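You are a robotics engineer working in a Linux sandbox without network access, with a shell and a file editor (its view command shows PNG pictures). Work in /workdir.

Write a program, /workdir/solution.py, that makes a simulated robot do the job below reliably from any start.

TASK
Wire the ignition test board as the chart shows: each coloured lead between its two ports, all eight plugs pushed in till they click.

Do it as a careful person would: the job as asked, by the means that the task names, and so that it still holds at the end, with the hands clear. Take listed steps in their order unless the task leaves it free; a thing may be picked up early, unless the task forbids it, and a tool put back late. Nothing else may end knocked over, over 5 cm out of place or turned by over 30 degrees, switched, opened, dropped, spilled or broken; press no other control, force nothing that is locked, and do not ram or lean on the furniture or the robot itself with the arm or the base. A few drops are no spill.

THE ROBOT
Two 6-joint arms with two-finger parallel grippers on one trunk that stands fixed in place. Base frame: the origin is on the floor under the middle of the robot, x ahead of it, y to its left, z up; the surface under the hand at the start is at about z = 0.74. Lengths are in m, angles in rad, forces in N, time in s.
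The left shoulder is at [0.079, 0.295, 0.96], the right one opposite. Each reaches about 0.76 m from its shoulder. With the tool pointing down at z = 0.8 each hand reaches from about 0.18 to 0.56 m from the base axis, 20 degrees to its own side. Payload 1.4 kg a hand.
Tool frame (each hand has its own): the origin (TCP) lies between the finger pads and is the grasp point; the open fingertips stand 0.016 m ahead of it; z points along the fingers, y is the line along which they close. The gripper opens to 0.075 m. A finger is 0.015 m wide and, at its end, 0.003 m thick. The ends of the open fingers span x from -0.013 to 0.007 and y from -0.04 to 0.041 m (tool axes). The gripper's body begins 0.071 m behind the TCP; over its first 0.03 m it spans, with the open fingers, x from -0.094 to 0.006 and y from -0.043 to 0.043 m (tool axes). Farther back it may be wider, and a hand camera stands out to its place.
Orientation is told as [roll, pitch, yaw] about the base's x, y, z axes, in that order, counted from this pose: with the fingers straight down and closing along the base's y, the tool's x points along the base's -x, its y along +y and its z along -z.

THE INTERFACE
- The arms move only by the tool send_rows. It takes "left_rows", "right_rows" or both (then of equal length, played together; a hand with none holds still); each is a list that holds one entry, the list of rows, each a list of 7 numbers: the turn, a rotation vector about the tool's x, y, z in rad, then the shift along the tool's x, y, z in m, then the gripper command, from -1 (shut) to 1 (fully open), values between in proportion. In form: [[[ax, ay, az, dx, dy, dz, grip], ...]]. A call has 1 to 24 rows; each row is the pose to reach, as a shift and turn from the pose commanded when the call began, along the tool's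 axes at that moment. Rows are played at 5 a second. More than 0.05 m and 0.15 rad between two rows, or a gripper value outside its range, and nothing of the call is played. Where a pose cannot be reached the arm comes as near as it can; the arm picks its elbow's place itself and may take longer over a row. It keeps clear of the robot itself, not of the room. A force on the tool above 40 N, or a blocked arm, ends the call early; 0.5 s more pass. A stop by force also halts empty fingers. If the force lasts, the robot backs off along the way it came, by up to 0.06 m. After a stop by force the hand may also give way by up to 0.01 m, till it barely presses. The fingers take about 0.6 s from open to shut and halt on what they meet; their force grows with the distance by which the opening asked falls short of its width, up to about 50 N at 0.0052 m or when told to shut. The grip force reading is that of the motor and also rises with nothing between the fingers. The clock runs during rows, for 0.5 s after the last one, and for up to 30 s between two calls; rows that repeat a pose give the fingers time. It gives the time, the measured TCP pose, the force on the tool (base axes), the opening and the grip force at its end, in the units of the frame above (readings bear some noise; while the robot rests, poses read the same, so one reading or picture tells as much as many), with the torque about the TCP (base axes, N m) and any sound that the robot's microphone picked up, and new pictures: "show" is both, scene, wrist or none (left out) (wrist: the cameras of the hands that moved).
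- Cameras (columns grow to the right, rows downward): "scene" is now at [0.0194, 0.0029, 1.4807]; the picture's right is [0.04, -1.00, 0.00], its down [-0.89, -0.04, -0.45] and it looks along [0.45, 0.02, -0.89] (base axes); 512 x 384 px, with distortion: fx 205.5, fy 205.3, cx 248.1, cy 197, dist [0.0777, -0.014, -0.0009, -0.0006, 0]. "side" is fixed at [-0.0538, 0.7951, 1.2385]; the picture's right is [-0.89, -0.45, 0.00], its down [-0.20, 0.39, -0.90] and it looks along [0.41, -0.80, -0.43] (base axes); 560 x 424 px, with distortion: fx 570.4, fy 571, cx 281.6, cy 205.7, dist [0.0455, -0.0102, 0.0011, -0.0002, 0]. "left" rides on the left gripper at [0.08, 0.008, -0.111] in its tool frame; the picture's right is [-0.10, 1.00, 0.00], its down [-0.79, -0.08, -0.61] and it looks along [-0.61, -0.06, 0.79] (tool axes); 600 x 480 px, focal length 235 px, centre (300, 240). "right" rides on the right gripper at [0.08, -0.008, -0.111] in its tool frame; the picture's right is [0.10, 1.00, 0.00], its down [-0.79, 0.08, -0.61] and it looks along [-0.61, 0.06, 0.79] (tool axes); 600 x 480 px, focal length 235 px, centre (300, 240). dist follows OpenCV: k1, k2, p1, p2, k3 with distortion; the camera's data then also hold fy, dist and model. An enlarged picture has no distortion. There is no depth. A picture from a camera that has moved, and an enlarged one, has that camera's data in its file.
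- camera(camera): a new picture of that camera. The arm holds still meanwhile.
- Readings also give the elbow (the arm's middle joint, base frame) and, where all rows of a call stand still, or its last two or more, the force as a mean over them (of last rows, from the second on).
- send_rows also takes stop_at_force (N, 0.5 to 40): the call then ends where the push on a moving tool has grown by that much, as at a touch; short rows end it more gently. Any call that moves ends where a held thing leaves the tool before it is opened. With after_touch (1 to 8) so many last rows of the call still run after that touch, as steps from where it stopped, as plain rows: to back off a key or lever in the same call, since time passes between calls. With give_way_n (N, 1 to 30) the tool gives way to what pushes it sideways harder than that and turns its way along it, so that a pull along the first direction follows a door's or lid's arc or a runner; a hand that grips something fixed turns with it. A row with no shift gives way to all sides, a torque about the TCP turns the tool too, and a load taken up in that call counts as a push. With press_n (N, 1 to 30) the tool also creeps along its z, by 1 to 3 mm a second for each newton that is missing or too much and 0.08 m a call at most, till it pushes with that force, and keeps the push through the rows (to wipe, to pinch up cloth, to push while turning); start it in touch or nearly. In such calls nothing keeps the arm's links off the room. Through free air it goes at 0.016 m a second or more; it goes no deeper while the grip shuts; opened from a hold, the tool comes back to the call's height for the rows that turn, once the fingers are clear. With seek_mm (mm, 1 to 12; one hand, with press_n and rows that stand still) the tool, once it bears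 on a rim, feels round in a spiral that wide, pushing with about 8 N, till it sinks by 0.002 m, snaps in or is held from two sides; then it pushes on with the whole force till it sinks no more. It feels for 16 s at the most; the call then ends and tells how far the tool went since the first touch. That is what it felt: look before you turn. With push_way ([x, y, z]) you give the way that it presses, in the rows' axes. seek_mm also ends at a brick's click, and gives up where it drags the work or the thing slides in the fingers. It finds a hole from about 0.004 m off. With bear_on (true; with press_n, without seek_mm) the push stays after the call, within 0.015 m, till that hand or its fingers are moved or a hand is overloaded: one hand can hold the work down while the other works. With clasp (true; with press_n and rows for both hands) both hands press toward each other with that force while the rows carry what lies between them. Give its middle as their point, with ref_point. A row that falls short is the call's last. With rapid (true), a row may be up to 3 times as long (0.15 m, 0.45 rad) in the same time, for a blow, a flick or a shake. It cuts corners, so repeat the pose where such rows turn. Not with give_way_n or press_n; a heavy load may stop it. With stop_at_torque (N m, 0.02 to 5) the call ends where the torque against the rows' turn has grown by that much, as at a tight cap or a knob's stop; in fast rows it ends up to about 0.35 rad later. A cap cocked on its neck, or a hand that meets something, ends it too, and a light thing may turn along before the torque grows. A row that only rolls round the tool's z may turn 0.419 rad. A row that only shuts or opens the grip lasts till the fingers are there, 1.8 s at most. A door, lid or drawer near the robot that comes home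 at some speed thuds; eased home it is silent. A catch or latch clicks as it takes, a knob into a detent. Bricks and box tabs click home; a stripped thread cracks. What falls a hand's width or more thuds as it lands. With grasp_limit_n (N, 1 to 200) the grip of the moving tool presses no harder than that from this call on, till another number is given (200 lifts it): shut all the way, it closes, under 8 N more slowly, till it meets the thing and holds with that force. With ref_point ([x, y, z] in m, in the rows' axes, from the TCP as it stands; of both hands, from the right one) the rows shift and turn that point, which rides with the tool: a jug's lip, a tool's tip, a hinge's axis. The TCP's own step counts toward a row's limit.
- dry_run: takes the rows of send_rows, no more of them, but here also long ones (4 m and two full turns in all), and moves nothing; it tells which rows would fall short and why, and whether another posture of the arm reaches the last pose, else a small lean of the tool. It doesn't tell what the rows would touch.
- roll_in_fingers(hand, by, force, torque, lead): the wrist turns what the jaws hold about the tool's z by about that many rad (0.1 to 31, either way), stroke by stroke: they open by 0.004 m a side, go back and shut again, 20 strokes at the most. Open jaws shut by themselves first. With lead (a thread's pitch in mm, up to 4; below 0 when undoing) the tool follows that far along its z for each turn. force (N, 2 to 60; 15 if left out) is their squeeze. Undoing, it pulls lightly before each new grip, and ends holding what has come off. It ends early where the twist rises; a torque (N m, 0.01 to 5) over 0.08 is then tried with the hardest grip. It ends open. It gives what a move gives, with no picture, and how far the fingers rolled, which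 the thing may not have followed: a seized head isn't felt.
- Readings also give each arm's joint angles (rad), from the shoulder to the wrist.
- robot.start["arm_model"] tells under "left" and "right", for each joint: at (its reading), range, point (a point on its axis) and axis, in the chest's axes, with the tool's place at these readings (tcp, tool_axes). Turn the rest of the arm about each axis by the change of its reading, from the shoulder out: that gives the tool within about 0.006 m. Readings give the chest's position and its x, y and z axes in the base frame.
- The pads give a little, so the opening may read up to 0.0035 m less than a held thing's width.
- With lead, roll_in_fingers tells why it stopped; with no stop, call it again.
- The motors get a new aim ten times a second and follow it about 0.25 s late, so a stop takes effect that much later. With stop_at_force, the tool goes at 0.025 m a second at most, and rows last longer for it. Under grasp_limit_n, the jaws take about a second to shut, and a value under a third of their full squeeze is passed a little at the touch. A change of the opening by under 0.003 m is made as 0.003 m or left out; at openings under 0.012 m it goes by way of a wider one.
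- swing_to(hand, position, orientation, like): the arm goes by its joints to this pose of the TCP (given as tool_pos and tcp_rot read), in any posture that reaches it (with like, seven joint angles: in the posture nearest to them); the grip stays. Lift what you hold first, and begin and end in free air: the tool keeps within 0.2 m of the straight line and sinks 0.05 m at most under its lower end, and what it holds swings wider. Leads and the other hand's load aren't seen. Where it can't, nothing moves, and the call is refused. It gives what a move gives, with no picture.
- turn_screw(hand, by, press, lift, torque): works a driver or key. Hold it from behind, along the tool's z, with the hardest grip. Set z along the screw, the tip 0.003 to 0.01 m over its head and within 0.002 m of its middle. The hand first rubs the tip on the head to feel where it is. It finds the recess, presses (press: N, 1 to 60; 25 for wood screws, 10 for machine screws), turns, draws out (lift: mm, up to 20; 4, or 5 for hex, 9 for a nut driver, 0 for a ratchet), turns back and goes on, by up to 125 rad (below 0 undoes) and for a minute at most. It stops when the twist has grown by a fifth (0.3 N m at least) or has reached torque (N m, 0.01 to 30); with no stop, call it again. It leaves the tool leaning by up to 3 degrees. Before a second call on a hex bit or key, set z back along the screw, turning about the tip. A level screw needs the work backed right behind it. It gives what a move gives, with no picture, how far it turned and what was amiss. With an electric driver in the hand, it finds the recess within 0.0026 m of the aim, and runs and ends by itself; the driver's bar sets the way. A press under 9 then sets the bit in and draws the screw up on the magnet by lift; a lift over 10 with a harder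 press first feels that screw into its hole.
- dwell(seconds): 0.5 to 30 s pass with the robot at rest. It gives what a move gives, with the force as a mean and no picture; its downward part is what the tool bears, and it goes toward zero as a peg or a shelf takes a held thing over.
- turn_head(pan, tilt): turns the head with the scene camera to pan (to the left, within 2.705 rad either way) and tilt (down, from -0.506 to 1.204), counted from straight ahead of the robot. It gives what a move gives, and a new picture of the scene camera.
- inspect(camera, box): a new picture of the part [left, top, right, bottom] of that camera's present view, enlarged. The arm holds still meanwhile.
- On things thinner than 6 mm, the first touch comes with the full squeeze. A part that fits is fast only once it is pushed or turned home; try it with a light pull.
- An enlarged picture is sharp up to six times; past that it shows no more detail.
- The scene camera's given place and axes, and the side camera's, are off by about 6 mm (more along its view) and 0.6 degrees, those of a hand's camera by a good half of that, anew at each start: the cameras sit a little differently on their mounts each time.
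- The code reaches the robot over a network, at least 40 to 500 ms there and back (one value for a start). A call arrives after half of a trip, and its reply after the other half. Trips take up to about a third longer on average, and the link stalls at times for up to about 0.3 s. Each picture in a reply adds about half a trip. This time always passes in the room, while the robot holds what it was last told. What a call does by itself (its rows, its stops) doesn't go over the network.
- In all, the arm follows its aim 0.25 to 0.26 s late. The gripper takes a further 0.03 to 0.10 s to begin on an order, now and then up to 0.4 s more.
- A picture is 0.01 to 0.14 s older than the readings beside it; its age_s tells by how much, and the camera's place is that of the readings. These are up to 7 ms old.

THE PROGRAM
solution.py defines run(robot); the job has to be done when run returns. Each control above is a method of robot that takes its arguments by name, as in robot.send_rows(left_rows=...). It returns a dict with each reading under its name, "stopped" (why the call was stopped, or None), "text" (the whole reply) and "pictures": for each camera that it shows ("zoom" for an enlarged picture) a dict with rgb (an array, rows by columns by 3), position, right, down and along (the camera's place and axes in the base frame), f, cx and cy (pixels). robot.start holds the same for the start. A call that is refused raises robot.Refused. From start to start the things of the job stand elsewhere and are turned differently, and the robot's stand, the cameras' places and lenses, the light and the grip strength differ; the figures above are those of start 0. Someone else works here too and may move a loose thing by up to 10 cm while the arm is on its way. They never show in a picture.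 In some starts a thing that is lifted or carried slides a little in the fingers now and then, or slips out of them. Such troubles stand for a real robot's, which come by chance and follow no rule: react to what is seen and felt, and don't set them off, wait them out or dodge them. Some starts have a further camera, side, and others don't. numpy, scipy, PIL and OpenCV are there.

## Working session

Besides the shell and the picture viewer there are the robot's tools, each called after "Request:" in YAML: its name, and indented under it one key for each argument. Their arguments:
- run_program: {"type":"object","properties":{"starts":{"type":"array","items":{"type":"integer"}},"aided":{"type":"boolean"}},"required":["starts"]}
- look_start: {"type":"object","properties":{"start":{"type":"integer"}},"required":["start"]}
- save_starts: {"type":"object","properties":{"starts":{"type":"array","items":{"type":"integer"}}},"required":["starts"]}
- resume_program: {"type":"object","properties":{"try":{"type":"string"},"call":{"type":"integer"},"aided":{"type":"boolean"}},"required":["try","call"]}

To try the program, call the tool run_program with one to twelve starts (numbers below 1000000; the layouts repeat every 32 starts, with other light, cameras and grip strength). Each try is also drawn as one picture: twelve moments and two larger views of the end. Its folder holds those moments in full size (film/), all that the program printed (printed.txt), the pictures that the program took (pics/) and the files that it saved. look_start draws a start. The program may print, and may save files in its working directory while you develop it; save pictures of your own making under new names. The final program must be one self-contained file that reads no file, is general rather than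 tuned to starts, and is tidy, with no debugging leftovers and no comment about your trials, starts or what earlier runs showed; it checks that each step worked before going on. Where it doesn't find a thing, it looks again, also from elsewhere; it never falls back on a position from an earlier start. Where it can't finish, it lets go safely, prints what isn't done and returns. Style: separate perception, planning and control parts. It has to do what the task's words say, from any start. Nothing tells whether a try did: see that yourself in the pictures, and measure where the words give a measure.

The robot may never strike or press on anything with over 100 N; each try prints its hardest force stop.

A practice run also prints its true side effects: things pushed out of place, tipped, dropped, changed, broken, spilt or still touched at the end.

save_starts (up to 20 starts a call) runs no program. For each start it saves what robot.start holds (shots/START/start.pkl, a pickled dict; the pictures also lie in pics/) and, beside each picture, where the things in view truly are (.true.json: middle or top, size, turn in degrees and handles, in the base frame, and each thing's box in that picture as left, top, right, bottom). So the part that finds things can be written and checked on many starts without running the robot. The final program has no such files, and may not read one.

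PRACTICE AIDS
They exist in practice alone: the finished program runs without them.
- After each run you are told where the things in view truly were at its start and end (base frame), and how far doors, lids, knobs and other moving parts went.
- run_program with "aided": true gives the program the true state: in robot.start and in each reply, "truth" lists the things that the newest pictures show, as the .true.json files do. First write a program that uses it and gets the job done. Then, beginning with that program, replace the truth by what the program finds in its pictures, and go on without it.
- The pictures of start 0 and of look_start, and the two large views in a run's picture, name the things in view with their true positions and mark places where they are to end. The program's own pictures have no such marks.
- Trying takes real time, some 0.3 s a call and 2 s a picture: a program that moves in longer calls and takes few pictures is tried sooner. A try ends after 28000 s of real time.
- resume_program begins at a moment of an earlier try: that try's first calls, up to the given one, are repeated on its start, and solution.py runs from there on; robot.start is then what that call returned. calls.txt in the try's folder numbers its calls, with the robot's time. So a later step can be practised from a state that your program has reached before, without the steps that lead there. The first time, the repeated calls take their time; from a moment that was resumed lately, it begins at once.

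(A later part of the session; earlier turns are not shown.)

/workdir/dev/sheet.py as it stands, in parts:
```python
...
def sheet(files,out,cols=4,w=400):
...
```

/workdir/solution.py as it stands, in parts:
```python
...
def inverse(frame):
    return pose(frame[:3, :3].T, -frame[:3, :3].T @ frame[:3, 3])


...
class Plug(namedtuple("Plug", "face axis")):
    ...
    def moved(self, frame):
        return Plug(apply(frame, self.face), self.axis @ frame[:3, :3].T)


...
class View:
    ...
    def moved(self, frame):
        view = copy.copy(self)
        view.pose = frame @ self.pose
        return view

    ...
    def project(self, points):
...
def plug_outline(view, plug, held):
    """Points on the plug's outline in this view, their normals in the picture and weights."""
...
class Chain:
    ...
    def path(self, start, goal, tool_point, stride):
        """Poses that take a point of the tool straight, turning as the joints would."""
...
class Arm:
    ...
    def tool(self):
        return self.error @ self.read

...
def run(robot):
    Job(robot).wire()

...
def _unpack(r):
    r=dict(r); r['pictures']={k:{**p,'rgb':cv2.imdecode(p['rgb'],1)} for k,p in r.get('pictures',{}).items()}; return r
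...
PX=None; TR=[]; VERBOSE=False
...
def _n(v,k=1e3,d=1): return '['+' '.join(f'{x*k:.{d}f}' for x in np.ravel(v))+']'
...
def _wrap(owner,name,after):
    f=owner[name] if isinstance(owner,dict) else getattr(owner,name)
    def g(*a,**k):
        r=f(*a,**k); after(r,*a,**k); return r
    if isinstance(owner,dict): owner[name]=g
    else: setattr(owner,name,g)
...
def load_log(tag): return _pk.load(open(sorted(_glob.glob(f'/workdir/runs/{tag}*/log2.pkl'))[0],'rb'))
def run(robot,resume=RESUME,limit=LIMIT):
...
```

```bash
cd /workdir && cat src/e_arm.py src/f_job.py
```

```text
# ======================================================================================
# Control
# ======================================================================================

class Stiction:
    """Learns how far each joint stops short of its command, and makes up for it."""

    def __init__(self, count):
        self.state = np.tile([0.0, 0.005], (count, 1))
        self.doubt = np.tile(np.diag([0.004, 0.003]) ** 2, (count, 1, 1))

    @property
    def sag(self):
        return self.state[:, 0]

    def command(self, goal, now, last_command):
        sag, play = self.state.T
        return np.where(np.abs(goal - now) > 0.0004, goal - sag + np.sign(goal - now) * play, last_command)

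    def forget(self):
        """After a change of posture the sag is another."""
        self.doubt += np.diag([0.003, 0.001]) ** 2

    def learn(self, before, after, command):
        for k, (moved, lag) in enumerate(zip(after - before, after - command)):
            self.doubt[k] += np.diag([0.0005, 0.0002]) ** 2
            way = np.sign(moved)
            if abs(moved) < 0.0004:
                way = np.sign(self.sag[k] - lag)
                if abs(self.sag[k] - lag) < self.state[k, 1] - 0.001:
                    continue
                lag -= way * 0.001
            slope = np.array([1.0, -way])
            gain = self.doubt[k] @ slope / (slope @ self.doubt[k] @ slope + 0.001 ** 2)
            self.state[k] += gain * (lag - slope @ self.state[k])
            self.doubt[k] -= np.outer(gain, slope @ self.doubt[k])
        self.state[:, 1] = np.clip(self.state[:, 1], 0.001, 0.03)


class Arm:
    """One arm with its hand and camera.

    read is the tool's pose by the motors; error takes it to the true one, as far as the
    camera has shown; command is what the motors were last told.
    """

    def __init__(self, robot, hand):
        start = robot.start
        self.robot, self.hand = robot, hand
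        self.chain = Chain(start["arm_model"][hand], pose(np.transpose(start["chest axes"]), start["chest position"]))
        self.stiction = Stiction(len(self.chain.joints))
        self.read = self.command = self.chain.tool
        self.angles = self.chain.home
        self.view = View(start["pictures"][hand])
        self.mount = inverse(self.read) @ self.view.pose
        self.error, self.errors = np.eye(4), []
        self.finger_shift = np.zeros(3)
        self.opening = self.width = start[hand + "_grip_width"]
        self.heard = []

    @property
    def tool(self):
        return self.error @ self.read

    @property
    def grip_point(self):
        return GRIP_POINT + self.finger_shift

    def _picture(self, picture):
        view = View(picture)
        self.read = view.pose @ inverse(self.mount)
        self.angles = self.chain.solve(self.read, self.angles)[0]
        return view

    def _play(self, poses):
        """Play these commanded poses, and tell whether the arm went through them all."""
        grip = float(np.clip(2 * self.opening / FULL_OPENING - 1, -1, 1))
        for first in range(0, len(poses), 24):
            steps = [inverse(self.command) @ goal for goal in poses[first:first + 24]]
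            rows = [[*map(float, turn_vector(step[:3, :3])), *map(float, step[:3, 3]), grip] for step in steps]
            reply = self.robot.send_rows(**{self.hand + "_rows": [rows]})
            self.command = self.command @ steps[-1]
            self.angles = np.array(reply[self.hand + "_joint angles"])[self.chain.joints]
            self.read = self.chain.tool_at(self.angles)
            self.width = reply[self.hand + "_grip_width"]
            self.heard += [line for line in reply["text"].splitlines() if line.startswith("heard")]
            if reply["stopped"]:
                self.command = self.read
                return False
        return True

    def _aim(self, angles, stride=0.012):
        """Command these joint angles, by a straight way."""
        return self._play(self.chain.path(self.command, self.chain.tool_at(angles), GRIP_POINT, stride))

    def look(self):
        """A new picture, placed as truly as is known."""
        self.view = self._picture(self.robot.camera(camera=self.hand)["pictures"][self.hand])
        return self.view.moved(self.error)

    def zoom(self, points):
        """An enlarged picture of these points."""
        camera = self.view.moved(self.tool @ self.mount @ inverse(self.view.pose))
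        reply = self.robot.inspect(camera=self.hand, box=camera.box(points))
        return self._picture(reply["pictures"]["zoom"]).moved(self.error)

    def locate(self, board, rough):
        """Look at the board to learn where the hand truly is; tell whether that worked."""
        view = self.look()
        correction = register(view, board, rough)
        if correction is None and not rough:
            correction = register(view, board, True)
        if correction is not None:
            self.error = correction @ self.error
            self.errors.append((self.angles, self.error))
        return correction is not None

    def travel(self, waypoints, stride=0.04):
        """Go through these true poses, with the error met in the likest posture so far."""
        angles = self.chain.solve(waypoints[-1], self.chain.home)[0]
        if self.errors:
            self.error = min(reversed(self.errors), key=lambda e: np.linalg.norm(e[0] - angles))[1]
        poses = [self.command]
        for waypoint in waypoints:
            poses += self.chain.path(poses[-1], inverse(self.error) @ waypoint, GRIP_POINT, stride)
        poses[-1:] = self.chain.path(poses[-2], poses[-1], GRIP_POINT, stride / 2) + poses[-1:]
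        self.stiction.forget()
        if not self._play(poses[1:]):
            raise Setback("the %s arm was stopped on its way" % self.hand)

    def _nudge(self, goal):
        before = self.angles
        command = self.stiction.command(goal, before, self.chain.solve(self.command, before)[0])
        if not self._aim(command):
            raise Setback("the %s arm was stopped" % self.hand)
        return before, command

    def nudge_to(self, goal):
        """A short, exact move to a true pose; gives what learn() needs."""
        return self._nudge(self.chain.solve(inverse(self.error) @ goal, self.angles)[0])

    def nudge_by(self, shift, tool_point):
        """Shift a point of the tool a little, with the wrist's joints left at rest."""
        slopes = self.error[:3, :3] @ self.chain.jacobian(self.angles, tool_point)[:, :3]
        return self._nudge(self.angles + np.r_[np.linalg.solve(slopes, shift), 0, 0, 0])

    def learn(self, nudge):
        """Take note of how a nudge in free air came out, once a picture has shown it."""
        self.stiction.learn(nudge[0], self.angles, nudge[1])

    def press(self, rest, force, tool_point, stride=0.02):
        """Bend the soft joints from this read pose so that the point bears with this force."""
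        angles = self.chain.solve(rest, self.angles)[0]
        torques = self.chain.jacobian(angles, tool_point).T @ (self.error[:3, :3].T @ force)
        return self._aim(angles - self.stiction.sag + torques / JOINT_STIFFNESS, stride)

    def grip(self, opening):
        self.opening = opening
        self._play([self.command])


def plug_surroundings(plug, margin):
    corners = np.array([[x, y, z] for x in (-1, 1) for y in (-1, 1) for z in (-1, 1)]) * margin
    return np.r_[plug.tip + corners, plug.at(-0.036) + corners]


class Job:
    """The wiring, from the first look to the last."""

    def __init__(self, robot):
        self.robot = robot
        self.arms = {hand: Arm(robot, hand) for hand in ("left", "right")}
        self.board = self.scene = None
        self.wires, self.seated, self.failures = {}, set(), []

    # ---- Looking about ---------------------------------------------------------------

    def park(self, arm, height=0.0):
        """Hold the hand up and aside, where it hides nothing from the head."""
        shoulder = arm.chain.points[0]
        spot = np.array([0.36, shoulder[1] * 1.6, 1.0 + height])
        goal = upright_pose(USUAL_HOLD, unit((shoulder - spot) * [1, 1, 0]), spot)
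        rise = max(0.97 - arm.tool[2, 3], 0)
        arm.travel([shifted(arm.tool, rise * UP), goal] if rise > 0.01 else [goal], 0.048)

    def learn_fingers(self, arm):
        """See where the fingertips stand before the hand's camera."""
        for height in (0.05, 0.12, 0.0):
            arm.opening = FULL_OPENING
            self.park(arm, height)
            tips = fingertips(arm.width + 0.024)
            view = arm.zoom(apply(arm.tool, np.r_[tips + 0.012 * PIN_WAY, tips - 0.012 * PIN_WAY]))
            shift = measure_fingers(view, arm.tool, arm.width)
            if shift is not None:
                arm.finger_shift = shift
                return

    def scene_zoom(self, frame, xs, ys, zs):
        corners = apply(frame, [[x, y, z] for x in xs for y in ys for z in zs])
        return View(self.robot.inspect(camera="scene", box=self.scene.box(corners))["pictures"]["zoom"])

    def find_board(self):
        for pan, tilt in ((0, 1.05), (0.25, 0.95), (-0.25, 0.95), (0, 0.8)):
            self.scene = View(self.robot.turn_head(pan=pan, tilt=tilt)["pictures"]["scene"])
            frame = spot_board(self.scene)
            if frame is None:
                continue
            try:
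                self.wires = self.wires or read_chart(self.scene_zoom(frame, (0.2, 0.33), (-0.21, 0.21), (0.05, 0.2)))
                halves = [self.scene_zoom(frame, (-0.05, 0.05), ys, (0,)) for ys in ((-0.03, 0.27), (-0.27, 0.03))]
                self.board = Board(halves, frame)
                return
            except Setback as trouble:
                print("Looking again:", trouble)
        raise Setback("the board and its chart were not found")

    def survey(self):
        """The loose plugs of each unfinished lead."""
        board = self.board
        views = [self.scene_zoom(board.frame, (-0.25, 0.03), ys, (-PORT_HEIGHT,)).moved(board.scene_error)
                 for ys in ((-0.04, 0.33), (-0.33, 0.04))]
        plan = board.point(grid(np.arange(-0.27, 0.04, PLAN_STEP), np.arange(-0.35, 0.35, PLAN_STEP), -0.033))
        loose = {}
        for colour in COLOURS:
            count = len(self.open_ports(colour))
            if count:
                loose[colour] = [s for s in find_plugs(views, board, colour, plan, count == 2)
                                 if self.is_loose(s.plug)][:count]
        return loose

    def open_ports(self, colour):
        return [port for port, wire in self.wires.items() if wire == colour and port not in self.seated]

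    def is_loose(self, plug):
        """Whether this is not one of the seated plugs, as the head sees them."""
        sight = unit(plug.middle - self.scene.eye)
        return all(np.linalg.norm(np.cross(self.board.ports[port] + 0.012 * UP - plug.middle, sight)) > 0.018
                   for port in self.seated)

    def choose(self, loose):
        """The next move: finish a lead that is begun, else take a short one from the top."""
        chains, moves = {hand: arm.chain for hand, arm in self.arms.items()}, []
        for colour, sightings in loose.items():
            ports = self.open_ports(colour)
            move = plan_move(chains, self.board, colour, [s.plug for s in sightings], ports, self.failures)
            if move is None:
                continue
            if len(ports) == 1:
                rank = -20
            else:
                covered = len(sightings) < 2 or sightings[0].strand != sightings[1].strand
                rank = 10 * covered + 20 * abs(PORT_Y[ports[0]] - PORT_Y[ports[1]])
            moves.append(move._replace(cost=move.cost + rank))
        if not moves:
            raise Setback("no loose plug was seen within reach")
        return min(moves, key=lambda move: move.cost)

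    # ---- Taking a plug ---------------------------------------------------------------

    def hover(self, arm, move):
        """Bring the camera over the plug, following it if it has been moved."""
        plug, side = move.plug, move.grasp_side
        flat = len(self.open_ports(move.colour)) == 2
        arm.opening = PICK_OPENING
        for attempt in range(3):
            goal = shifted(grasp_pose(plug, side, arm.grip_point), 0.045 * side)
            arm.travel([shifted(goal, (0.03 if attempt else 0.1) * UP), goal])
            placed = arm.locate(self.board, True)
            view, offsets = arm.view.moved(arm.error), np.arange(-0.14, 0.14, PLAN_STEP)
            plan = grid(offsets, offsets) + np.r_[plug.middle[:2], TABLE_Z + 0.007]
            seen = [s.plug for s in find_plugs([view], self.board, move.colour, plan, flat)
                    if s.plug.axis @ plug.axis > 0.5]
            if not seen:
                raise Setback("the %s plug was not under the hand" % move.colour)
            expected, plug = plug, min(seen, key=lambda p: np.linalg.norm(p.middle - plug.middle))
            spread = (0.002, 0.004 if placed else 0.012)
            plug = measure_plug(arm.zoom(plug_surroundings(plug, 0.008)), move.colour, plug, spread,
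                                0.15 if flat else 0.35) or plug
            grasp = plan_grasp(arm.chain, self.board, plug)
            if grasp is None:
                raise Setback("the %s plug lies out of reach" % move.colour)
            side = grasp[1]
            if np.linalg.norm(plug.middle - expected.middle) < 0.03:
                return plug, side
        raise Setback("the %s plug does not stay put" % move.colour)

    def close_in(self, arm, colour, plug, side):
        """Lower the open fingers round the plug, looking after each step."""
        standoff = 0.014
        for _ in range(9):
            goal = shifted(grasp_pose(plug, side, arm.grip_point), standoff * side)
            if np.linalg.norm(turn_vector(goal[:3, :3] @ arm.tool[:3, :3].T)) > 0.06:
                nudge = arm.nudge_to(goal)
            else:
                nudge = arm.nudge_by(apply(goal, arm.grip_point) - apply(arm.tool, arm.grip_point), arm.grip_point)
            plug = measure_plug(arm.zoom(plug_surroundings(plug, 0.006)), colour, plug, (0.0015, 0.002), 0.12)
            if plug is None:
                raise Setback("lost sight of the %s plug" % colour)
            if standoff:
                arm.learn(nudge)
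            miss = apply(inverse(arm.tool), plug.at(-GRIP_BEHIND_FACE)) - arm.grip_point
            lined_up = abs(miss[1]) < 0.002 and abs(miss @ PIN_WAY) < 0.0025
            if lined_up and -miss @ CAMERA_WAY < 0.0012:
                return plug
            if lined_up:
                standoff = 0.0
        raise Setback("could not get the fingers round the %s plug" % colour)

    def pick(self, arm, move):
        """Take the plug; gives how it sits in the hand."""
        plug, side = self.hover(arm, move)
        plug = self.close_in(arm, move.colour, plug, side)
        held = plug.moved(inverse(arm.tool))
        self.picked_at = arm.tool
        arm.grip(0.0)
        self.check_grip(arm)
        arm.travel([shifted(arm.tool, 0.04 * UP)], 0.02)
        axis = unit(held.axis * [1, 0, 1])
        grip = held.at(-GRIP_BEHIND_FACE) * [1, 0, 1] + [0, arm.grip_point[1], 0]
        return self.check_hold(arm, Plug(grip + GRIP_BEHIND_FACE * axis, axis))

    def check_grip(self, arm):
        if not 0.0085 < arm.width < 0.0128:
            raise Setback("the %s hand does not hold a plug" % arm.hand)

    def check_hold(self, arm, held):
        """Measure the plug in the hand anew, and make sure that it can be pushed in so."""
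        self.check_grip(arm)
        view = arm.zoom(plug_surroundings(held.moved(arm.tool), 0.004))
        held, share = measure_held(view, arm.tool, held, arm.grip_point[1])
        if share < 0.35:
            raise Setback("the plug is not to be seen in the hand")
        if held.axis @ PIN_WAY < np.cos(0.35) or (held.face - arm.grip_point) @ held.axis < 0.008:
            raise Setback("the plug sits badly in the hand")
        return held

    # ---- Seating a plug --------------------------------------------------------------

    def carry(self, arm, move, held):
        """Stand the plug upright and bring it over its port from the front."""
        over = self.board.ports[move.port] + 0.028 * UP
        before = over + 0.07 * move.stand_side + 0.005 * UP
        arm.travel([upright_pose(held, move.stand_side, point) for point in (before, over)], 0.03)
        self.locate(arm, True)
        return self.check_hold(arm, held)

    def locate(self, arm, rough=False):
        for _ in range(3):
            if arm.locate(self.board, rough):
                return
            arm.nudge_by(0.01 * UP, arm.grip_point)
        raise Setback("the %s hand's camera does not recognise the board" % arm.hand)

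    def line_up(self, arm, held, side, target):
        """Bring the tip down to just over the target, in ever finer steps."""
        for _ in range(12):
            plug = held.moved(arm.tool)
            miss, height = np.linalg.norm((plug.tip - target)[:2]), plug.tip[2] - target[2]
            tilt = np.linalg.norm(plug.axis[:2])
            if miss < 0.0008 and height < 0.006 and tilt < 0.04:
                return
            aim = target + np.clip(0.3 * height, 0.0025, 0.008) * UP
            if tilt > (0.02 if height > 0.012 else 0.04):
                nudge = arm.nudge_to(upright_pose(held, side, target + max(aim[2] - target[2], 0.006) * UP))
            else:
                nudge = arm.nudge_by(aim - plug.tip, held.tip)
            self.check_grip(arm)
            self.locate(arm)
            if apply(arm.tool, held.tip)[2] > target[2] + 0.0008:
                arm.learn(nudge)

    def enter(self, arm, held, side, hole):
        """Set the tip into the hole; where it meets the rim, feel along the line of sight."""
        for short in (0.0003, 0.003, 0.0015):
            self.line_up(arm, held, side, hole + short * side)
            for step in range(6):
                aim = hole + (short - 0.0011 * step) * side - 0.003 * UP
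                arm.nudge_by(aim - apply(arm.tool, held.tip), held.tip)
                self.locate(arm)
                offset = apply(arm.tool, held.tip) - hole
                if offset[2] < -0.001 and np.linalg.norm(offset[:2]) < 0.004:
                    return held
                if offset @ side < -0.004:
                    break
            arm.nudge_by(0.009 * UP, held.tip)
            self.locate(arm)
            held = self.check_hold(arm, held)
        raise Setback("the pin did not find its hole")

    def push_home(self, arm, held, hole):
        """Push straight down, harder each time, till the plug clicks; tell whether it did."""
        start, down = arm.read, arm.error[:3, :3].T @ -UP
        room = PIN_LENGTH + (apply(arm.tool, held.tip) - hole)[2]
        arm.heard.clear()

        def rest(ahead):
            sunk = (apply(arm.read, held.tip) - apply(start, held.tip)) @ down
            return shifted(start, min(sunk + ahead, room) * down)

        for force in (5, 9, 13, 16, 20, 24):
            arm.press(rest(0.003), -force * UP, held.face, 0.02 if force < 14 else 0.048)
            self.check_grip(arm)
            if any("snap" in sound or "click" in sound for sound in arm.heard):
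                break
        arm.press(rest(0.0), np.zeros(3), held.face, 0.04)
        self.locate(arm)
        depth = (hole - apply(arm.tool, held.tip))[2]
        return bool(arm.heard) and depth > PIN_LENGTH - 0.003

    def let_go(self, arm):
        """Open the fingers and draw them off backwards."""
        arm.grip(PICK_OPENING)
        back = -arm.tool[:3, 2]
        arm.travel([shifted(arm.tool, 0.03 * back), shifted(arm.tool, 0.08 * back)], 0.025)

    def seat(self, move):
        arm, hole = self.arms[move.hand], self.board.ports[move.port]
        held = self.carry(arm, move, self.pick(arm, move))
        held = self.enter(arm, held, move.stand_side, hole)
        if not self.push_home(arm, held, hole):
            raise Setback("the plug did not click")
        self.seated.add(move.port)
        self.let_go(arm)
        self.park(arm)

    def wire(self):
        for arm in self.arms.values():
            self.learn_fingers(arm)
        self.find_board()
        while len(self.seated) < len(self.wires):
            move = self.choose(self.survey())
            self.seat(move)
            print("The %s lead is in port %s." % (move.colour, move.port))


def run(robot):
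    Job(robot).wire()
```

```bash
cd /workdir && cat dev/harness.py
```

```text
# ---- dev harness ----
import pickle as _pk, glob as _glob, time as _time, traceback as _tb, os as _os
def _pack(r):
    r=dict(r); r['pictures']={k:{**p,'rgb':cv2.imencode('.png',np.asarray(p['rgb'],np.uint8),[cv2.IMWRITE_PNG_COMPRESSION,1])[1]} for k,p in r.get('pictures',{}).items()}; return r
def _unpack(r):
    r=dict(r); r['pictures']={k:{**p,'rgb':cv2.imdecode(p['rgb'],1)} for k,p in r.get('pictures',{}).items()}; return r
class Ended(BaseException): pass
class Proxy:
    def __init__(s,robot,old=None,upto=0,limit=10**9):
        s.robot,s.old,s.upto,s.limit=robot,old,upto,limit
        s.log=[old[0] if old else ('start',{},_pack(robot.start))]; s.start=_unpack(s.log[0][2]); s.last=s.start
        s.Refused=robot.Refused if robot else type('Refused',(Exception,),{})
    def __getattr__(s,name):
        def call(**kw):
            n=len(s.log)
            if n<=s.upto and n<len(s.old):
                assert s.old[n][0]==name,(n,s.old[n][0],name); s.log.append(s.old[n]); r=_unpack(s.old[n][2])
            else:
                if s.robot is None or n>s.limit: raise Ended()
                r=getattr(s.robot,name)(**kw); s.log.append((name,kw,_pack(r)))
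            s.last=r
            if name=='send_rows':
                x=[l for l in r['text'].split('\n') if l.strip() and not l.startswith(('left_','right_','chest','head pan','t:','left joints','right joints','stops so'))]
                if x: T('TXT',x)
            return r
        return call
PX=None; TR=[]; VERBOSE=False
def T(*a):
    s=f'{len(PX.log)-1:3d} '+' '.join(str(x) for x in a); TR.append(s)
    if VERBOSE: print(s)
def _n(v,k=1e3,d=1): return '['+' '.join(f'{x*k:.{d}f}' for x in np.ravel(v))+']'
def _truth(colour,near):
    t=[x for x in PX.last.get('truth',[]) if x['name'].startswith(colour) and 'plug' in x['name']]
    if not t or JOB.board is None: return ''
    o=JOB.board.frame[:3,3]; true=np.round((o-[.4335,.065,.78])/.05)*.05+[.4335,.065,.78]
    p=JOB.board.local(near)+true; x=min(t,key=lambda x:np.linalg.norm(x['centre']-p))
    return f"truth-err{_n(p-x['centre'])} dip{90-x['tilt']}"
def _wrap(owner,name,after):
    f=owner[name] if isinstance(owner,dict) else getattr(owner,name)
    def g(*a,**k):
        r=f(*a,**k); after(r,*a,**k); return r
    if isinstance(owner,dict): owner[name]=g
    else: setattr(owner,name,g)
_G=globals(); JOB=None; ST={}
def _setjob(r,job,robot):
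    global JOB; JOB=job
_wrap(Job,'__init__',_setjob)
def _pl(p): return f"{_n(JOB.board.local(p.middle))} hd{np.degrees(np.arctan2(p.axis[1],p.axis[0])):.0f} dip{np.degrees(np.arcsin(-p.axis[2])):.0f}"
_wrap(_G,'measure_fingers',lambda r,*a:T('fingers',None if r is None else _n(r)))
def _choose(r,job,loose):
    ST.update(move=r,held=None); T('CHOOSE t=%.0f'%ST.get('t',0),r.hand,r.colour,r.port,round(r.cost,2),_pl(r.plug),_truth(r.colour,r.plug.at(-.006)),'side',_n(r.grasp_side,1,2),_n(r.stand_side,1,2))
_wrap(Job,'choose',_choose)
_wrap(_G,'match_edges',lambda r,*a:ST.update(share=max(r[1],ST.get('share',0))))
def _mp(r,view,colour,guess,*a):
    sh=ST.pop('share',0); ST.setdefault('fits',[]).append((len(PX.log)-1,view,r or guess,False)) if VERBOSE else None
    if r is None: return T('plug None',round(sh,2))
    arm=JOB.arms[ST['move'].hand]; m=apply(inverse(arm.tool),r.at(-GRIP_BEHIND_FACE))-arm.grip_point
    T(' plug',_pl(r),f'sh{sh:.2f}',_truth(colour,r.at(-.006)),'miss(pin,y,cam)',_n([m@PIN_WAY,m[1],m@CAMERA_WAY]))
_wrap(_G,'measure_plug',_mp)
def _mh(r,view,tool,*a):
    ST.pop('share',0); arm=JOB.arms[ST['move'].hand]; h=r[0]; ST['held']=h; m=h.at(-GRIP_BEHIND_FACE)-arm.grip_point
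    ST.setdefault('fits',[]).append((len(PX.log)-1,view,h.moved(tool),True)) if VERBOSE else None
    T(' held',_n([m@PIN_WAY,m[1],m@CAMERA_WAY]),'ang',_n([h.axis[1],h.axis@CAMERA_WAY],57.3),f'sh{r[1]:.2f} w{arm.width*1e3:.1f}',_truth(ST['move'].colour,h.moved(tool).at(-.006)))
_wrap(_G,'measure_held',_mh)
def _loc(r,arm,board,rough):
    s=''
    if ST.get('held') is not None and 'move' in ST:
        p=ST['held'].moved(arm.tool); o=p.tip-board.ports[ST['move'].port]; sd=ST['move'].stand_side
        s=f"tip(short,lat,z){_n([o@sd,o@np.cross(UP,sd),o[2]])} tilt{_n(p.axis[:2],57.3)}"
    if rough or not r: s+=f" err{_n(arm.tool[:3,3]-arm.read[:3,3])}{_n(turn_vector(arm.error[:3,:3]),57.3)} w{_n(arm.stiction.state[:,1],1e3,0)}"
    T(' loc' if r else ' NOLOC',s)
_wrap(Arm,'locate',_loc)
_wrap(Arm,'press',lambda r,arm,rest,force,*a:T(' press',_n(force,1,0),PX.last[arm.hand+'_ft_force'],_n(arm.read[:3,3]-rest[:3,3])))
_wrap(Arm,'_play',lambda r,*a:ST.update(t=PX.last['t']))
_wrap(Arm,'grip',lambda r,arm,o:T(' grip',o,arm.width))
_si=Setback.__init__
def _sb(self,*a): Exception.__init__(self,*a); T('SETBACK',*a)
Setback.__init__=_sb
_run=run
def load_log(tag): return _pk.load(open(sorted(_glob.glob(f'/workdir/runs/{tag}*/log2.pkl'))[0],'rb'))
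def run(robot,resume=RESUME,limit=LIMIT):
    global PX
    PX=Proxy(robot,load_log(resume[0]),resume[1],limit) if resume else Proxy(robot,limit=limit)
    try: _run(PX)
    except Ended: T('ended')
    except Exception: T(_tb.format_exc()[-700:]); print(TR[-1])
    finally:
        if robot is not None:
            _pk.dump(PX.log,open('log2.pkl','wb')); open('trace.txt','w').write('\n'.join(TR)+'\n')
```

Request:
run_program:
  starts: [0]
  aided: true

```text
start 0: the program ran to its end; ended at 40 s after 32 calls; force stops 0; side effects: ig red lead is still touched; ig yellow lead is still touched; picture: runs/016_start0/film.png
truly, at the start (base frame, m): red lead middle [0.265, 0.031, 0.742]; red bullet plug middle [0.245, 0.229, 0.746], turned 7.0 degrees; red bullet plug middle [0.285, -0.167, 0.746], turned -174.0 degrees; white lead middle [0.289, 0.057, 0.743]; white bullet plug middle [0.285, 0.215, 0.746], turned 178.0 degrees; white bullet plug middle [0.311, -0.1, 0.746], turned 13.0 degrees; yellow lead middle [0.316, 0.042, 0.742]; yellow bullet plug middle [0.312, 0.241, 0.746], turned 155.0 degrees; yellow bullet plug middle [0.321, -0.156, 0.746], turned 179.0 degrees; green lead middle [0.344, 0.08, 0.742]; green bullet plug middle [0.347, 0.239, 0.746], turned 0.0 degrees; green bullet plug middle [0.341, -0.079, 0.746], turned 13.0 degrees; countershaft middle [0.45, 0.395, 0.795], turned 90.0 degrees; case dowel middle [0.34, 0.4, 0.754], turned 90.0 degrees; thrust washer middle [0.282, 0.4, 0.748], turned 90.0 degrees; shift drum middle [0.4, 0.445, 0.791], turned 90.0 degrees
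truly, at the end (base frame, m): red lead middle [0.265, 0.031, 0.742]; red bullet plug middle [0.244, 0.229, 0.746], turned -174.0 degrees; red bullet plug middle [0.284, -0.167, 0.746], turned 7.0 degrees; white lead middle [0.289, 0.057, 0.743]; white bullet plug middle [0.285, 0.215, 0.746], turned 178.0 degrees; white bullet plug middle [0.311, -0.1, 0.746], turned 13.0 degrees; yellow lead middle [0.316, 0.042, 0.742]; yellow bullet plug middle [0.312, 0.241, 0.746], turned -179.0 degrees; yellow bullet plug middle [0.321, -0.157, 0.746], turned 1.0 degrees; green lead middle [0.344, 0.08, 0.742]; green bullet plug middle [0.347, 0.239, 0.746], turned 0.0 degrees; green bullet plug middle [0.341, -0.079, 0.746], turned 13.0 degrees; thrust washer middle [0.282, 0.4, 0.748], turned 90.0 degrees; case dowel middle [0.34, 0.4, 0.754], turned 90.0 degrees; thrust washer middle [0.282, 0.45, 0.748], turned 90.0 degrees; countershaft middle [0.45, 0.395, 0.795], turned 90.0 degrees
 32 k (most recent call last):
  File "solution.py", line 1429, in run
    try: _run(PX)
         ~~~~^^^^
  File "solution.py", line 1341, in run
    Job(robot).wire()
    ~~~~~~~~~~~~~~~^^
  File "solution.py", line 1336, in wire
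    self.seat(move)
    ~~~~~~~~~^^^^^^
  File "solution.py", line 1322, in seat
    held = self.carry(arm, move, self.pick(arm, move))
                                 ~~~~~~~~~^^^^^^^^^^^
  File "solution.py", line 1216, in pick
    plug = self.close_in(arm, move.colour, plug, side)
  File "solution.py", line 1211, in close_in
    raise Setback("could not get the fingers round the %s plug" % colour)
<run_path>.Setback: could not get the fingers round the white plug
```

```bash
cd /workdir && cat runs/016_start0/trace.txt | head -60; cat runs/016_start0/calls.txt | cut -c1-150; ls runs/016_start0/pics
```

```text
  2 fingers [-1.0 3.0 -0.5]
  4 fingers [2.4 1.8 -5.7]
 10 CHOOSE t=7 left white C 2.37 [-148.5 145.1 -34.1] hd90 dip-0 truth-err[0.0 0.9 -0.0] dip0 side [0.00 -0.00 1.00] [-1.00 -0.01 0.00]
 13  loc  err[0.4 4.8 2.3][0.1 -0.5 -0.5] w[5 5 5 5 5 5]
 14  plug [-148.8 144.8 -33.4] hd89 dip-1 sh0.96 truth-err[-0.1 0.6 0.7] dip0 miss(pin,y,cam) [-3.7 -4.1 -48.5]
 16  plug [-149.7 143.5 -33.7] hd88 dip-2 sh0.97 truth-err[-0.9 -0.7 0.4] dip0 miss(pin,y,cam) [-3.4 -0.6 -12.8]
 18  plug [-149.6 143.3 -33.5] hd88 dip-1 sh0.96 truth-err[-0.8 -0.9 0.7] dip0 miss(pin,y,cam) [-1.0 2.0 -13.8]
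 20  plug [-149.1 144.3 -33.4] hd89 dip-1 sh0.97 truth-err[-0.4 0.1 0.7] dip0 miss(pin,y,cam) [0.4 0.5 -13.9]
 22  plug [-149.3 144.7 -34.1] hd89 dip-1 sh0.99 truth-err[-0.7 0.6 -0.1] dip0 miss(pin,y,cam) [1.3 -2.2 -7.8]
 24  plug [-149.5 144.2 -34.1] hd88 dip-2 sh0.96 truth-err[-0.8 0.1 0.0] dip0 miss(pin,y,cam) [1.4 -2.2 -9.9]
 26  plug [-149.4 143.8 -34.7] hd89 dip-0 sh0.98 truth-err[-0.7 -0.4 -0.7] dip0 miss(pin,y,cam) [0.9 -3.5 -12.6]
 28  plug [-149.3 144.0 -33.9] hd89 dip-0 sh0.97 truth-err[-0.6 -0.1 0.1] dip0 miss(pin,y,cam) [0.9 -2.5 -5.9]
 30  plug [-149.9 142.7 -34.4] hd88 dip-1 sh0.98 truth-err[-1.2 -1.5 -0.3] dip0 miss(pin,y,cam) [1.2 -3.5 -6.5]
 32  plug [-150.0 142.8 -34.4] hd88 dip-1 sh0.97 truth-err[-1.3 -1.4 -0.3] dip0 miss(pin,y,cam) [1.4 -4.1 -7.1]
 32 SETBACK could not get the fingers round the white plug
 32 k (most recent call last):
  File "solution.py", line 1429, in run
    try: _run(PX)
         ~~~~^^^^
  File "solution.py", line 1341, in run
    Job(robot).wire()
    ~~~~~~~~~~~~~~~^^
  File "solution.py", line 1336, in wire
    self.seat(move)
    ~~~~~~~~~^^^^^^
  File "solution.py", line 1322, in seat
    held = self.carry(arm, move, self.pick(arm, move))
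                                 ~~~~~~~~~^^^^^^^^^^^
  File "solution.py", line 1216, in pick
    plug = self.close_in(arm, move.colour, plug, side)
  File "solution.py", line 1211, in close_in
    raise Setback("could not get the fingers round the %s plug" % colour)
<run_path>.Setback: could not get the fingers round the white plug

1 3.2 s send_rows
2 3.6 s inspect
3 7.4 s send_rows
4 7.8 s inspect
5 9.5 s turn_head
6 10.3 s inspect
7 10.9 s inspect
8 11.6 s inspect
9 12.2 s inspect
10 12.8 s inspect
11 20.2 s send_rows
12 21.3 s send_rows
13 21.7 s camera
14 22.6 s inspect
15 24.7 s send_rows
16 25.1 s inspect
17 26.5 s send_rows
18 26.9 s inspect
19 28.3 s send_rows
20 28.7 s inspect
21 30.4 s send_rows
22 30.8 s inspect
23 32.2 s send_rows
24 32.6 s inspect
25 34.0 s send_rows
26 34.4 s inspect
27 35.8 s send_rows
28 36.2 s inspect
29 37.8 s send_rows
30 38.2 s inspect
31 39.6 s send_rows
32 40.1 s inspect
000_left.json
000_left.png
000_right.json
000_right.png
000_scene.json
000_scene.png
000_side.json
000_side.png
002_zoom.json
002_zoom.png
005_zoom.json
005_zoom.png
006_scene.json
006_scene.png
007_zoom.json
007_zoom.png
008_zoom.json
008_zoom.png
009_zoom.json
009_zoom.png
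010_zoom.json
010_zoom.png
011_zoom.json
011_zoom.png
015_left.json
015_left.png
016_zoom.json
016_zoom.png
018_zoom.json
018_zoom.png
021_zoom.json
021_zoom.png
023_zoom.json
023_zoom.png
025_zoom.json
025_zoom.png
028_zoom.json
028_zoom.png
030_zoom.json
030_zoom.png
032_zoom.json
032_zoom.png
035_zoom.json
035_zoom.png
037_zoom.json
037_zoom.png
```

```bash
cd /workdir && cat dev/sheet.py; cat > dev/fits.py <<'EOF'
import sys; sys.path.insert(0,'/workdir'); sys.path.insert(0,'/workdir/dev')
import solution as S, numpy as np, cv2
from sheet import sheet
tag=sys.argv[1]; want=[int(x) for x in sys.argv[2].split(',')]
cols=int(sys.argv[3]) if len(sys.argv)>3 else 3; w=int(sys.argv[4]) if len(sys.argv)>4 else 420
S.VERBOSE=True; S.print=lambda *a,**k:None
S.run(None,resume=(tag,max(want)))
out=[]
for n,view,plug,held in S.ST['fits']:
    if n in want:
        im=cv2.resize(view.rgb.astype(np.uint8),None,fx=2,fy=2)
        for p in view.project(S.plug_outline(view,plug,held)[0]): cv2.circle(im,(int(p[0]*2),int(p[1]*2)),2,(255,0,255),-1)
        out.append((str(n),im))
sheet(out,'/workdir/dev/out.png',cols,w)
EOF
cat > dev/pics.py <<'EOF'
import sys; sys.path.insert(0,'/workdir'); sys.path.insert(0,'/workdir/dev')
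import solution as S, numpy as np, cv2
from sheet import sheet
tag=sys.argv[1]; want=[int(x) for x in sys.argv[2].split(',')]
cols=int(sys.argv[3]) if len(sys.argv)>3 else 3; w=int(sys.argv[4]) if len(sys.argv)>4 else 420
L=S.load_log(tag)
sheet([(f'{n} {k}',p['rgb']) for n in want for k,p in S._unpack(L[n][2])['pictures'].items()],'/workdir/dev/out.png',cols,w)
EOF
python3 dev/pics.py 016 2,4,13,20,22,24,26,28,32
```

```text
import sys,glob,os
from PIL import Image,ImageDraw
def sheet(files,out,cols=4,w=400):
    ims=[Image.open(f).convert('RGB') if isinstance(f,str) else Image.fromarray(f[1]) for f in files]
    h=int(w*0.8); rows=(len(ims)+cols-1)//cols
    W=Image.new('RGB',(cols*w,rows*h))
    for i,(f,im) in enumerate(zip(files,ims)):
        k=min(w/im.width,h/im.height); im=im.resize((int(im.width*k),int(im.height*k)),Image.LANCZOS)
        d=ImageDraw.Draw(im); t=os.path.basename(f) if isinstance(f,str) else f[0]
        d.rectangle([0,0,6*len(t)+6,13],fill=(0,0,0)); d.text((3,1),t,fill=(255,255,0))
        W.paste(im,((i%cols)*w,(i//cols)*h))
    W.save(out)
if __name__=='__main__':
    run=sys.argv[1]; cols=int(sys.argv[2]); w=int(sys.argv[3]); fs=[]
    d=glob.glob(f'/workdir/runs/{run}*')[0]
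    for a in sys.argv[4:]:
        if '-' in a:
            lo,hi=map(int,a.split('-')); fs+=[f for f in sorted(glob.glob(d+'/pics/*.png')) if lo<=int(os.path.basename(f).split('_')[0])<=hi]
        else: fs+=sorted(glob.glob(d+'/pics/%03d_*.png'%int(a)))
    sheet(fs,'/workdir/pics/sheet.png',cols,w); print(len(fs))
```

View /workdir/dev/out.png

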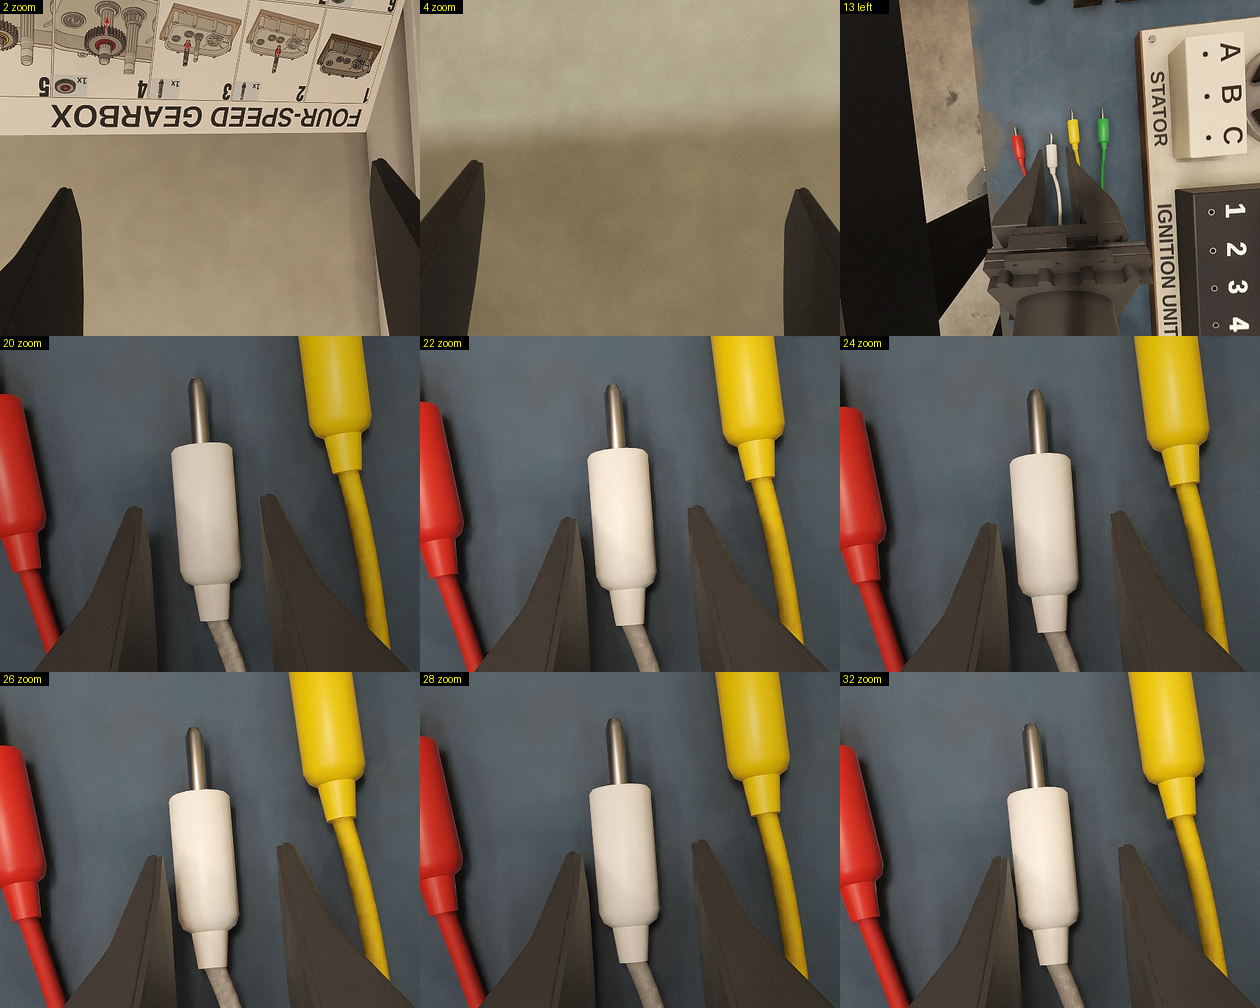

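```bash
cd /workdir && cat > dev/t16.py <<'EOF'
import sys; sys.path.insert(0,'/workdir')
import solution as S, numpy as np
def aft(r,arm,goal):
    print(len(S.PX.log)-1,'before',S._n(r[0]),'\n   goal-b',S._n(goal-r[0]),'cmd-b',S._n(r[1]-r[0]),'got-b',S._n(arm.angles-r[0]),S.PX.last['left_ft_force'],'\n   sag',S._n(arm.stiction.state[:,0]),'play',S._n(arm.stiction.state[:,1]),'tool',S._n(arm.tool[:3,3]),'cmd',S._n((arm.error@arm.command)[:3,3]))
S._wrap(S.Arm,'_nudge',aft)
S.run(None,resume=('016',32))
EOF
python3 dev/t16.py 2>&1 | head -30
```

```text
15 before [787.8 673.8 1965.1 959.4 1984.0 -673.6] 
   goal-b [24.4 183.1 -76.7 0.0 0.0 0.0] cmd-b [29.4 188.1 -81.7 -3.4 1.6 -1.2] got-b [25.2 186.2 -82.1 -3.4 -0.0 1.6] [-0.2, 1.0, 1.7] 
   sag [0.0 0.0 0.0 0.0 0.0 0.0] play [5.0 5.0 5.0 5.0 5.0 5.0] tool [283.4 203.0 767.5] cmd [283.0 202.5 767.2]
17 before [808.9 857.5 1882.9 956.2 1987.5 -676.8] 
   goal-b [15.0 -53.8 61.8 -69.4 5.3 11.7] cmd-b [23.2 -59.1 69.5 -69.8 3.6 20.2] got-b [20.1 -49.5 65.1 -64.2 -1.5 18.8] [-0.3, 0.3, 1.0] 
   sag [-2.4 0.4 -4.0 -3.5 5.1 -5.2] play [5.8 4.9 3.7 3.9 3.4 3.3] tool [279.2 202.0 768.8] cmd [280.2 200.8 770.4]
19 before [825.7 804.7 1946.7 890.9 1990.3 -662.6] 
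   goal-b [-3.6 -0.6 -5.7 0.0 0.0 0.0] cmd-b [-7.5 -7.0 -5.4 -4.4 0.7 6.0] got-b [-1.7 3.3 -3.7 -0.9 -0.3 6.6] [0.3, -0.3, 0.0] 
   sag [-1.7 1.0 -3.1 -1.8 4.0 -4.0] play [5.6 5.4 2.8 4.4 3.7 2.1] tool [281.6 201.7 768.9] cmd [284.6 200.7 770.7]
21 before [821.1 805.0 1941.1 890.9 1991.5 -659.0] 
   goal-b [-3.8 70.5 -37.2 0.0 0.0 0.0] cmd-b [-6.7 74.7 -37.0 -4.4 -0.5 2.4] got-b [-1.1 47.0 -33.1 11.1 -0.5 1.0] [-1.9, -0.5, 7.2] 
   sag [-2.2 1.6 -3.0 -0.7 4.1 -2.7] play [5.1 5.8 2.8 4.6 3.7 1.3] tool [284.0 200.9 762.0] cmd [283.5 203.3 754.1]
23 before [816.1 848.0 1907.0 901.3 1993.5 -660.7] 
   goal-b [2.4 38.0 -12.6 0.0 0.0 0.0] cmd-b [9.6 42.2 -12.4 -14.9 -2.5 4.1] got-b [5.9 18.0 -24.0 32.7 -2.5 7.7] [-2.7, 1.4, 8.0] 
   sag [-2.2 1.6 -3.0 -0.7 4.1 -2.7] play [5.1 5.8 2.8 4.6 3.7 1.3] tool [284.3 199.6 763.7] cmd [283.3 199.8 751.9]
25 before [818.8 861.8 1883.4 933.5 1994.1 -657.2] 
   goal-b [1.8 47.5 -17.1 0.0 0.0 0.0] cmd-b [9.0 51.8 -16.9 -47.0 -3.1 0.5] got-b [10.2 19.2 -21.4 29.5 10.9 4.2] [-3.4, 2.2, 10.4] 
   sag [-2.2 1.6 -3.0 -0.7 4.1 -2.7] play [5.1 5.8 2.8 4.6 3.7 1.3] tool [285.4 198.9 766.0] cmd [286.8 195.2 747.1]
27 before [824.2 878.5 1860.4 962.5 2008.0 -657.2] 
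   goal-b [-8.8 -45.9 94.4 -134.1 -26.8 -18.6] cmd-b [-11.7 -53.3 100.2 -138.0 -34.5 -17.1] got-b [-4.2 -58.5 89.6 -114.5 -17.0 -7.8] [3.0, -3.2, 4.6] 
   sag [-2.2 1.6 -3.0 -0.7 4.1 -2.7] play [5.1 5.8 2.8 4.6 3.7 1.3] tool [284.2 201.0 760.9] cmd [282.5 202.3 755.2]
29 before [816.7 819.1 1947.5 849.4 1993.7 -669.0] 
   goal-b [4.8 29.3 -8.3 0.0 0.0 0.0] cmd-b [12.1 33.5 -8.0 -24.9 -20.1 -5.3] got-b [10.3 13.9 -13.5 16.6 -0.7 -5.0] [3.5, -0.8, 5.4] 
   sag [-2.2 1.6 -3.0 -0.7 4.1 -2.7] play [5.1 5.8 2.8 4.6 3.7 1.3] tool [284.3 199.3 760.9] cmd [282.4 196.9 749.7]
31 before [823.5 831.6 1931.6 865.8 1995.8 -678.4] 
   goal-b [6.9 31.5 -6.3 0.0 0.0 0.0] cmd-b [14.1 35.7 -6.0 -41.3 -22.2 4.2] got-b [7.5 6.4 -2.6 5.2 2.2 3.4] [0.2, 1.2, 7.0] 
   sag [-2.2 1.6 -3.0 -0.7 4.1 -2.7] play [5.1 5.8 2.8 4.6 3.7 1.3] tool [284.6 198.7 761.0] cmd [282.9 193.3 746.8]
 32 .py", line 1429, in run
    try: _run(PX)
         ~~~~^^^^
```

```bash
cd /workdir && ls runs/016_start0/film; cat > dev/t16.py <<'EOF'
import sys; sys.path.insert(0,'/workdir')
import solution as S, numpy as np
def aft(r,view,*a):
    p=r.moved(S.inverse(view.pose)); arm=S.JOB.arms['left']; h=r.moved(S.inverse(arm.tool))
    print(len(S.PX.log)-1,S._n(p.face),S._n(p.axis,1,3),'tool',S._n(h.face),S._n(h.axis,1,3),S._n(arm.tool[:3,2],1,3), S._n(arm.tool[:3,3]))
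S._wrap(S._G,'measure_plug',aft)
S.run(None,resume=('016',32))
EOF
python3 dev/t16.py 2>&1 | head -10
```

```text
00_0s.png
01_7s.png
02_7s.png
03_10s.png
04_20s.png
05_20s.png
06_26s.png
07_26s.png
08_32s.png
09_38s.png
10_38s.png
11_40s.png
14 [1.6 -27.2 193.7] [-0.055 -0.996 -0.070] tool [-17.4 -0.6 58.5] [0.832 0.027 0.554] [0.011 0.571 -0.821] [287.2 207.0 804.8]
16 [2.7 -25.9 158.8] [-0.069 -0.998 -0.006] tool [2.8 2.5 30.1] [0.796 0.008 0.606] [-0.028 0.630 -0.776] [284.9 203.7 768.3]
18 [5.1 -28.5 159.0] [-0.079 -0.996 -0.037] tool [4.5 5.1 31.9] [0.814 -0.000 0.581] [0.014 0.600 -0.800] [281.2 202.0 769.7]
20 [3.5 -29.9 159.2] [-0.077 -0.997 -0.032] tool [5.6 3.6 32.9] [0.811 0.002 0.585] [0.015 0.598 -0.802] [283.0 201.6 769.8]
22 [0.4 -30.3 153.7] [-0.075 -0.997 -0.010] tool [9.6 0.9 28.8] [0.798 0.003 0.603] [0.003 0.610 -0.792] [285.7 201.0 762.9]
24 [0.7 -30.5 155.7] [-0.071 -0.997 -0.012] tool [8.5 1.0 30.5] [0.799 0.007 0.601] [-0.007 0.623 -0.782] [285.7 200.0 764.8]
26 [-0.6 -30.0 159.2] [-0.081 -0.996 0.033] tool [6.1 -0.5 32.9] [0.772 -0.006 0.636] [-0.004 0.643 -0.766] [287.3 199.2 766.7]
28 [-0.1 -29.7 151.5] [-0.084 -0.996 -0.033] tool [10.5 0.5 26.7] [0.812 -0.005 0.584] [0.026 0.586 -0.810] [285.7 201.2 761.6]
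30 [-1.2 -30.0 152.1] [-0.094 -0.995 -0.032] tool [10.5 -0.7 27.3] [0.811 -0.015 0.584] [0.024 0.595 -0.803] [286.1 199.3 761.5]
32 [-1.8 -30.1 152.8] [-0.100 -0.995 -0.022] tool [10.2 -1.3 28.0] [0.806 -0.021 0.591] [0.028 0.600 -0.800] [286.4 199.1 762.0]
```

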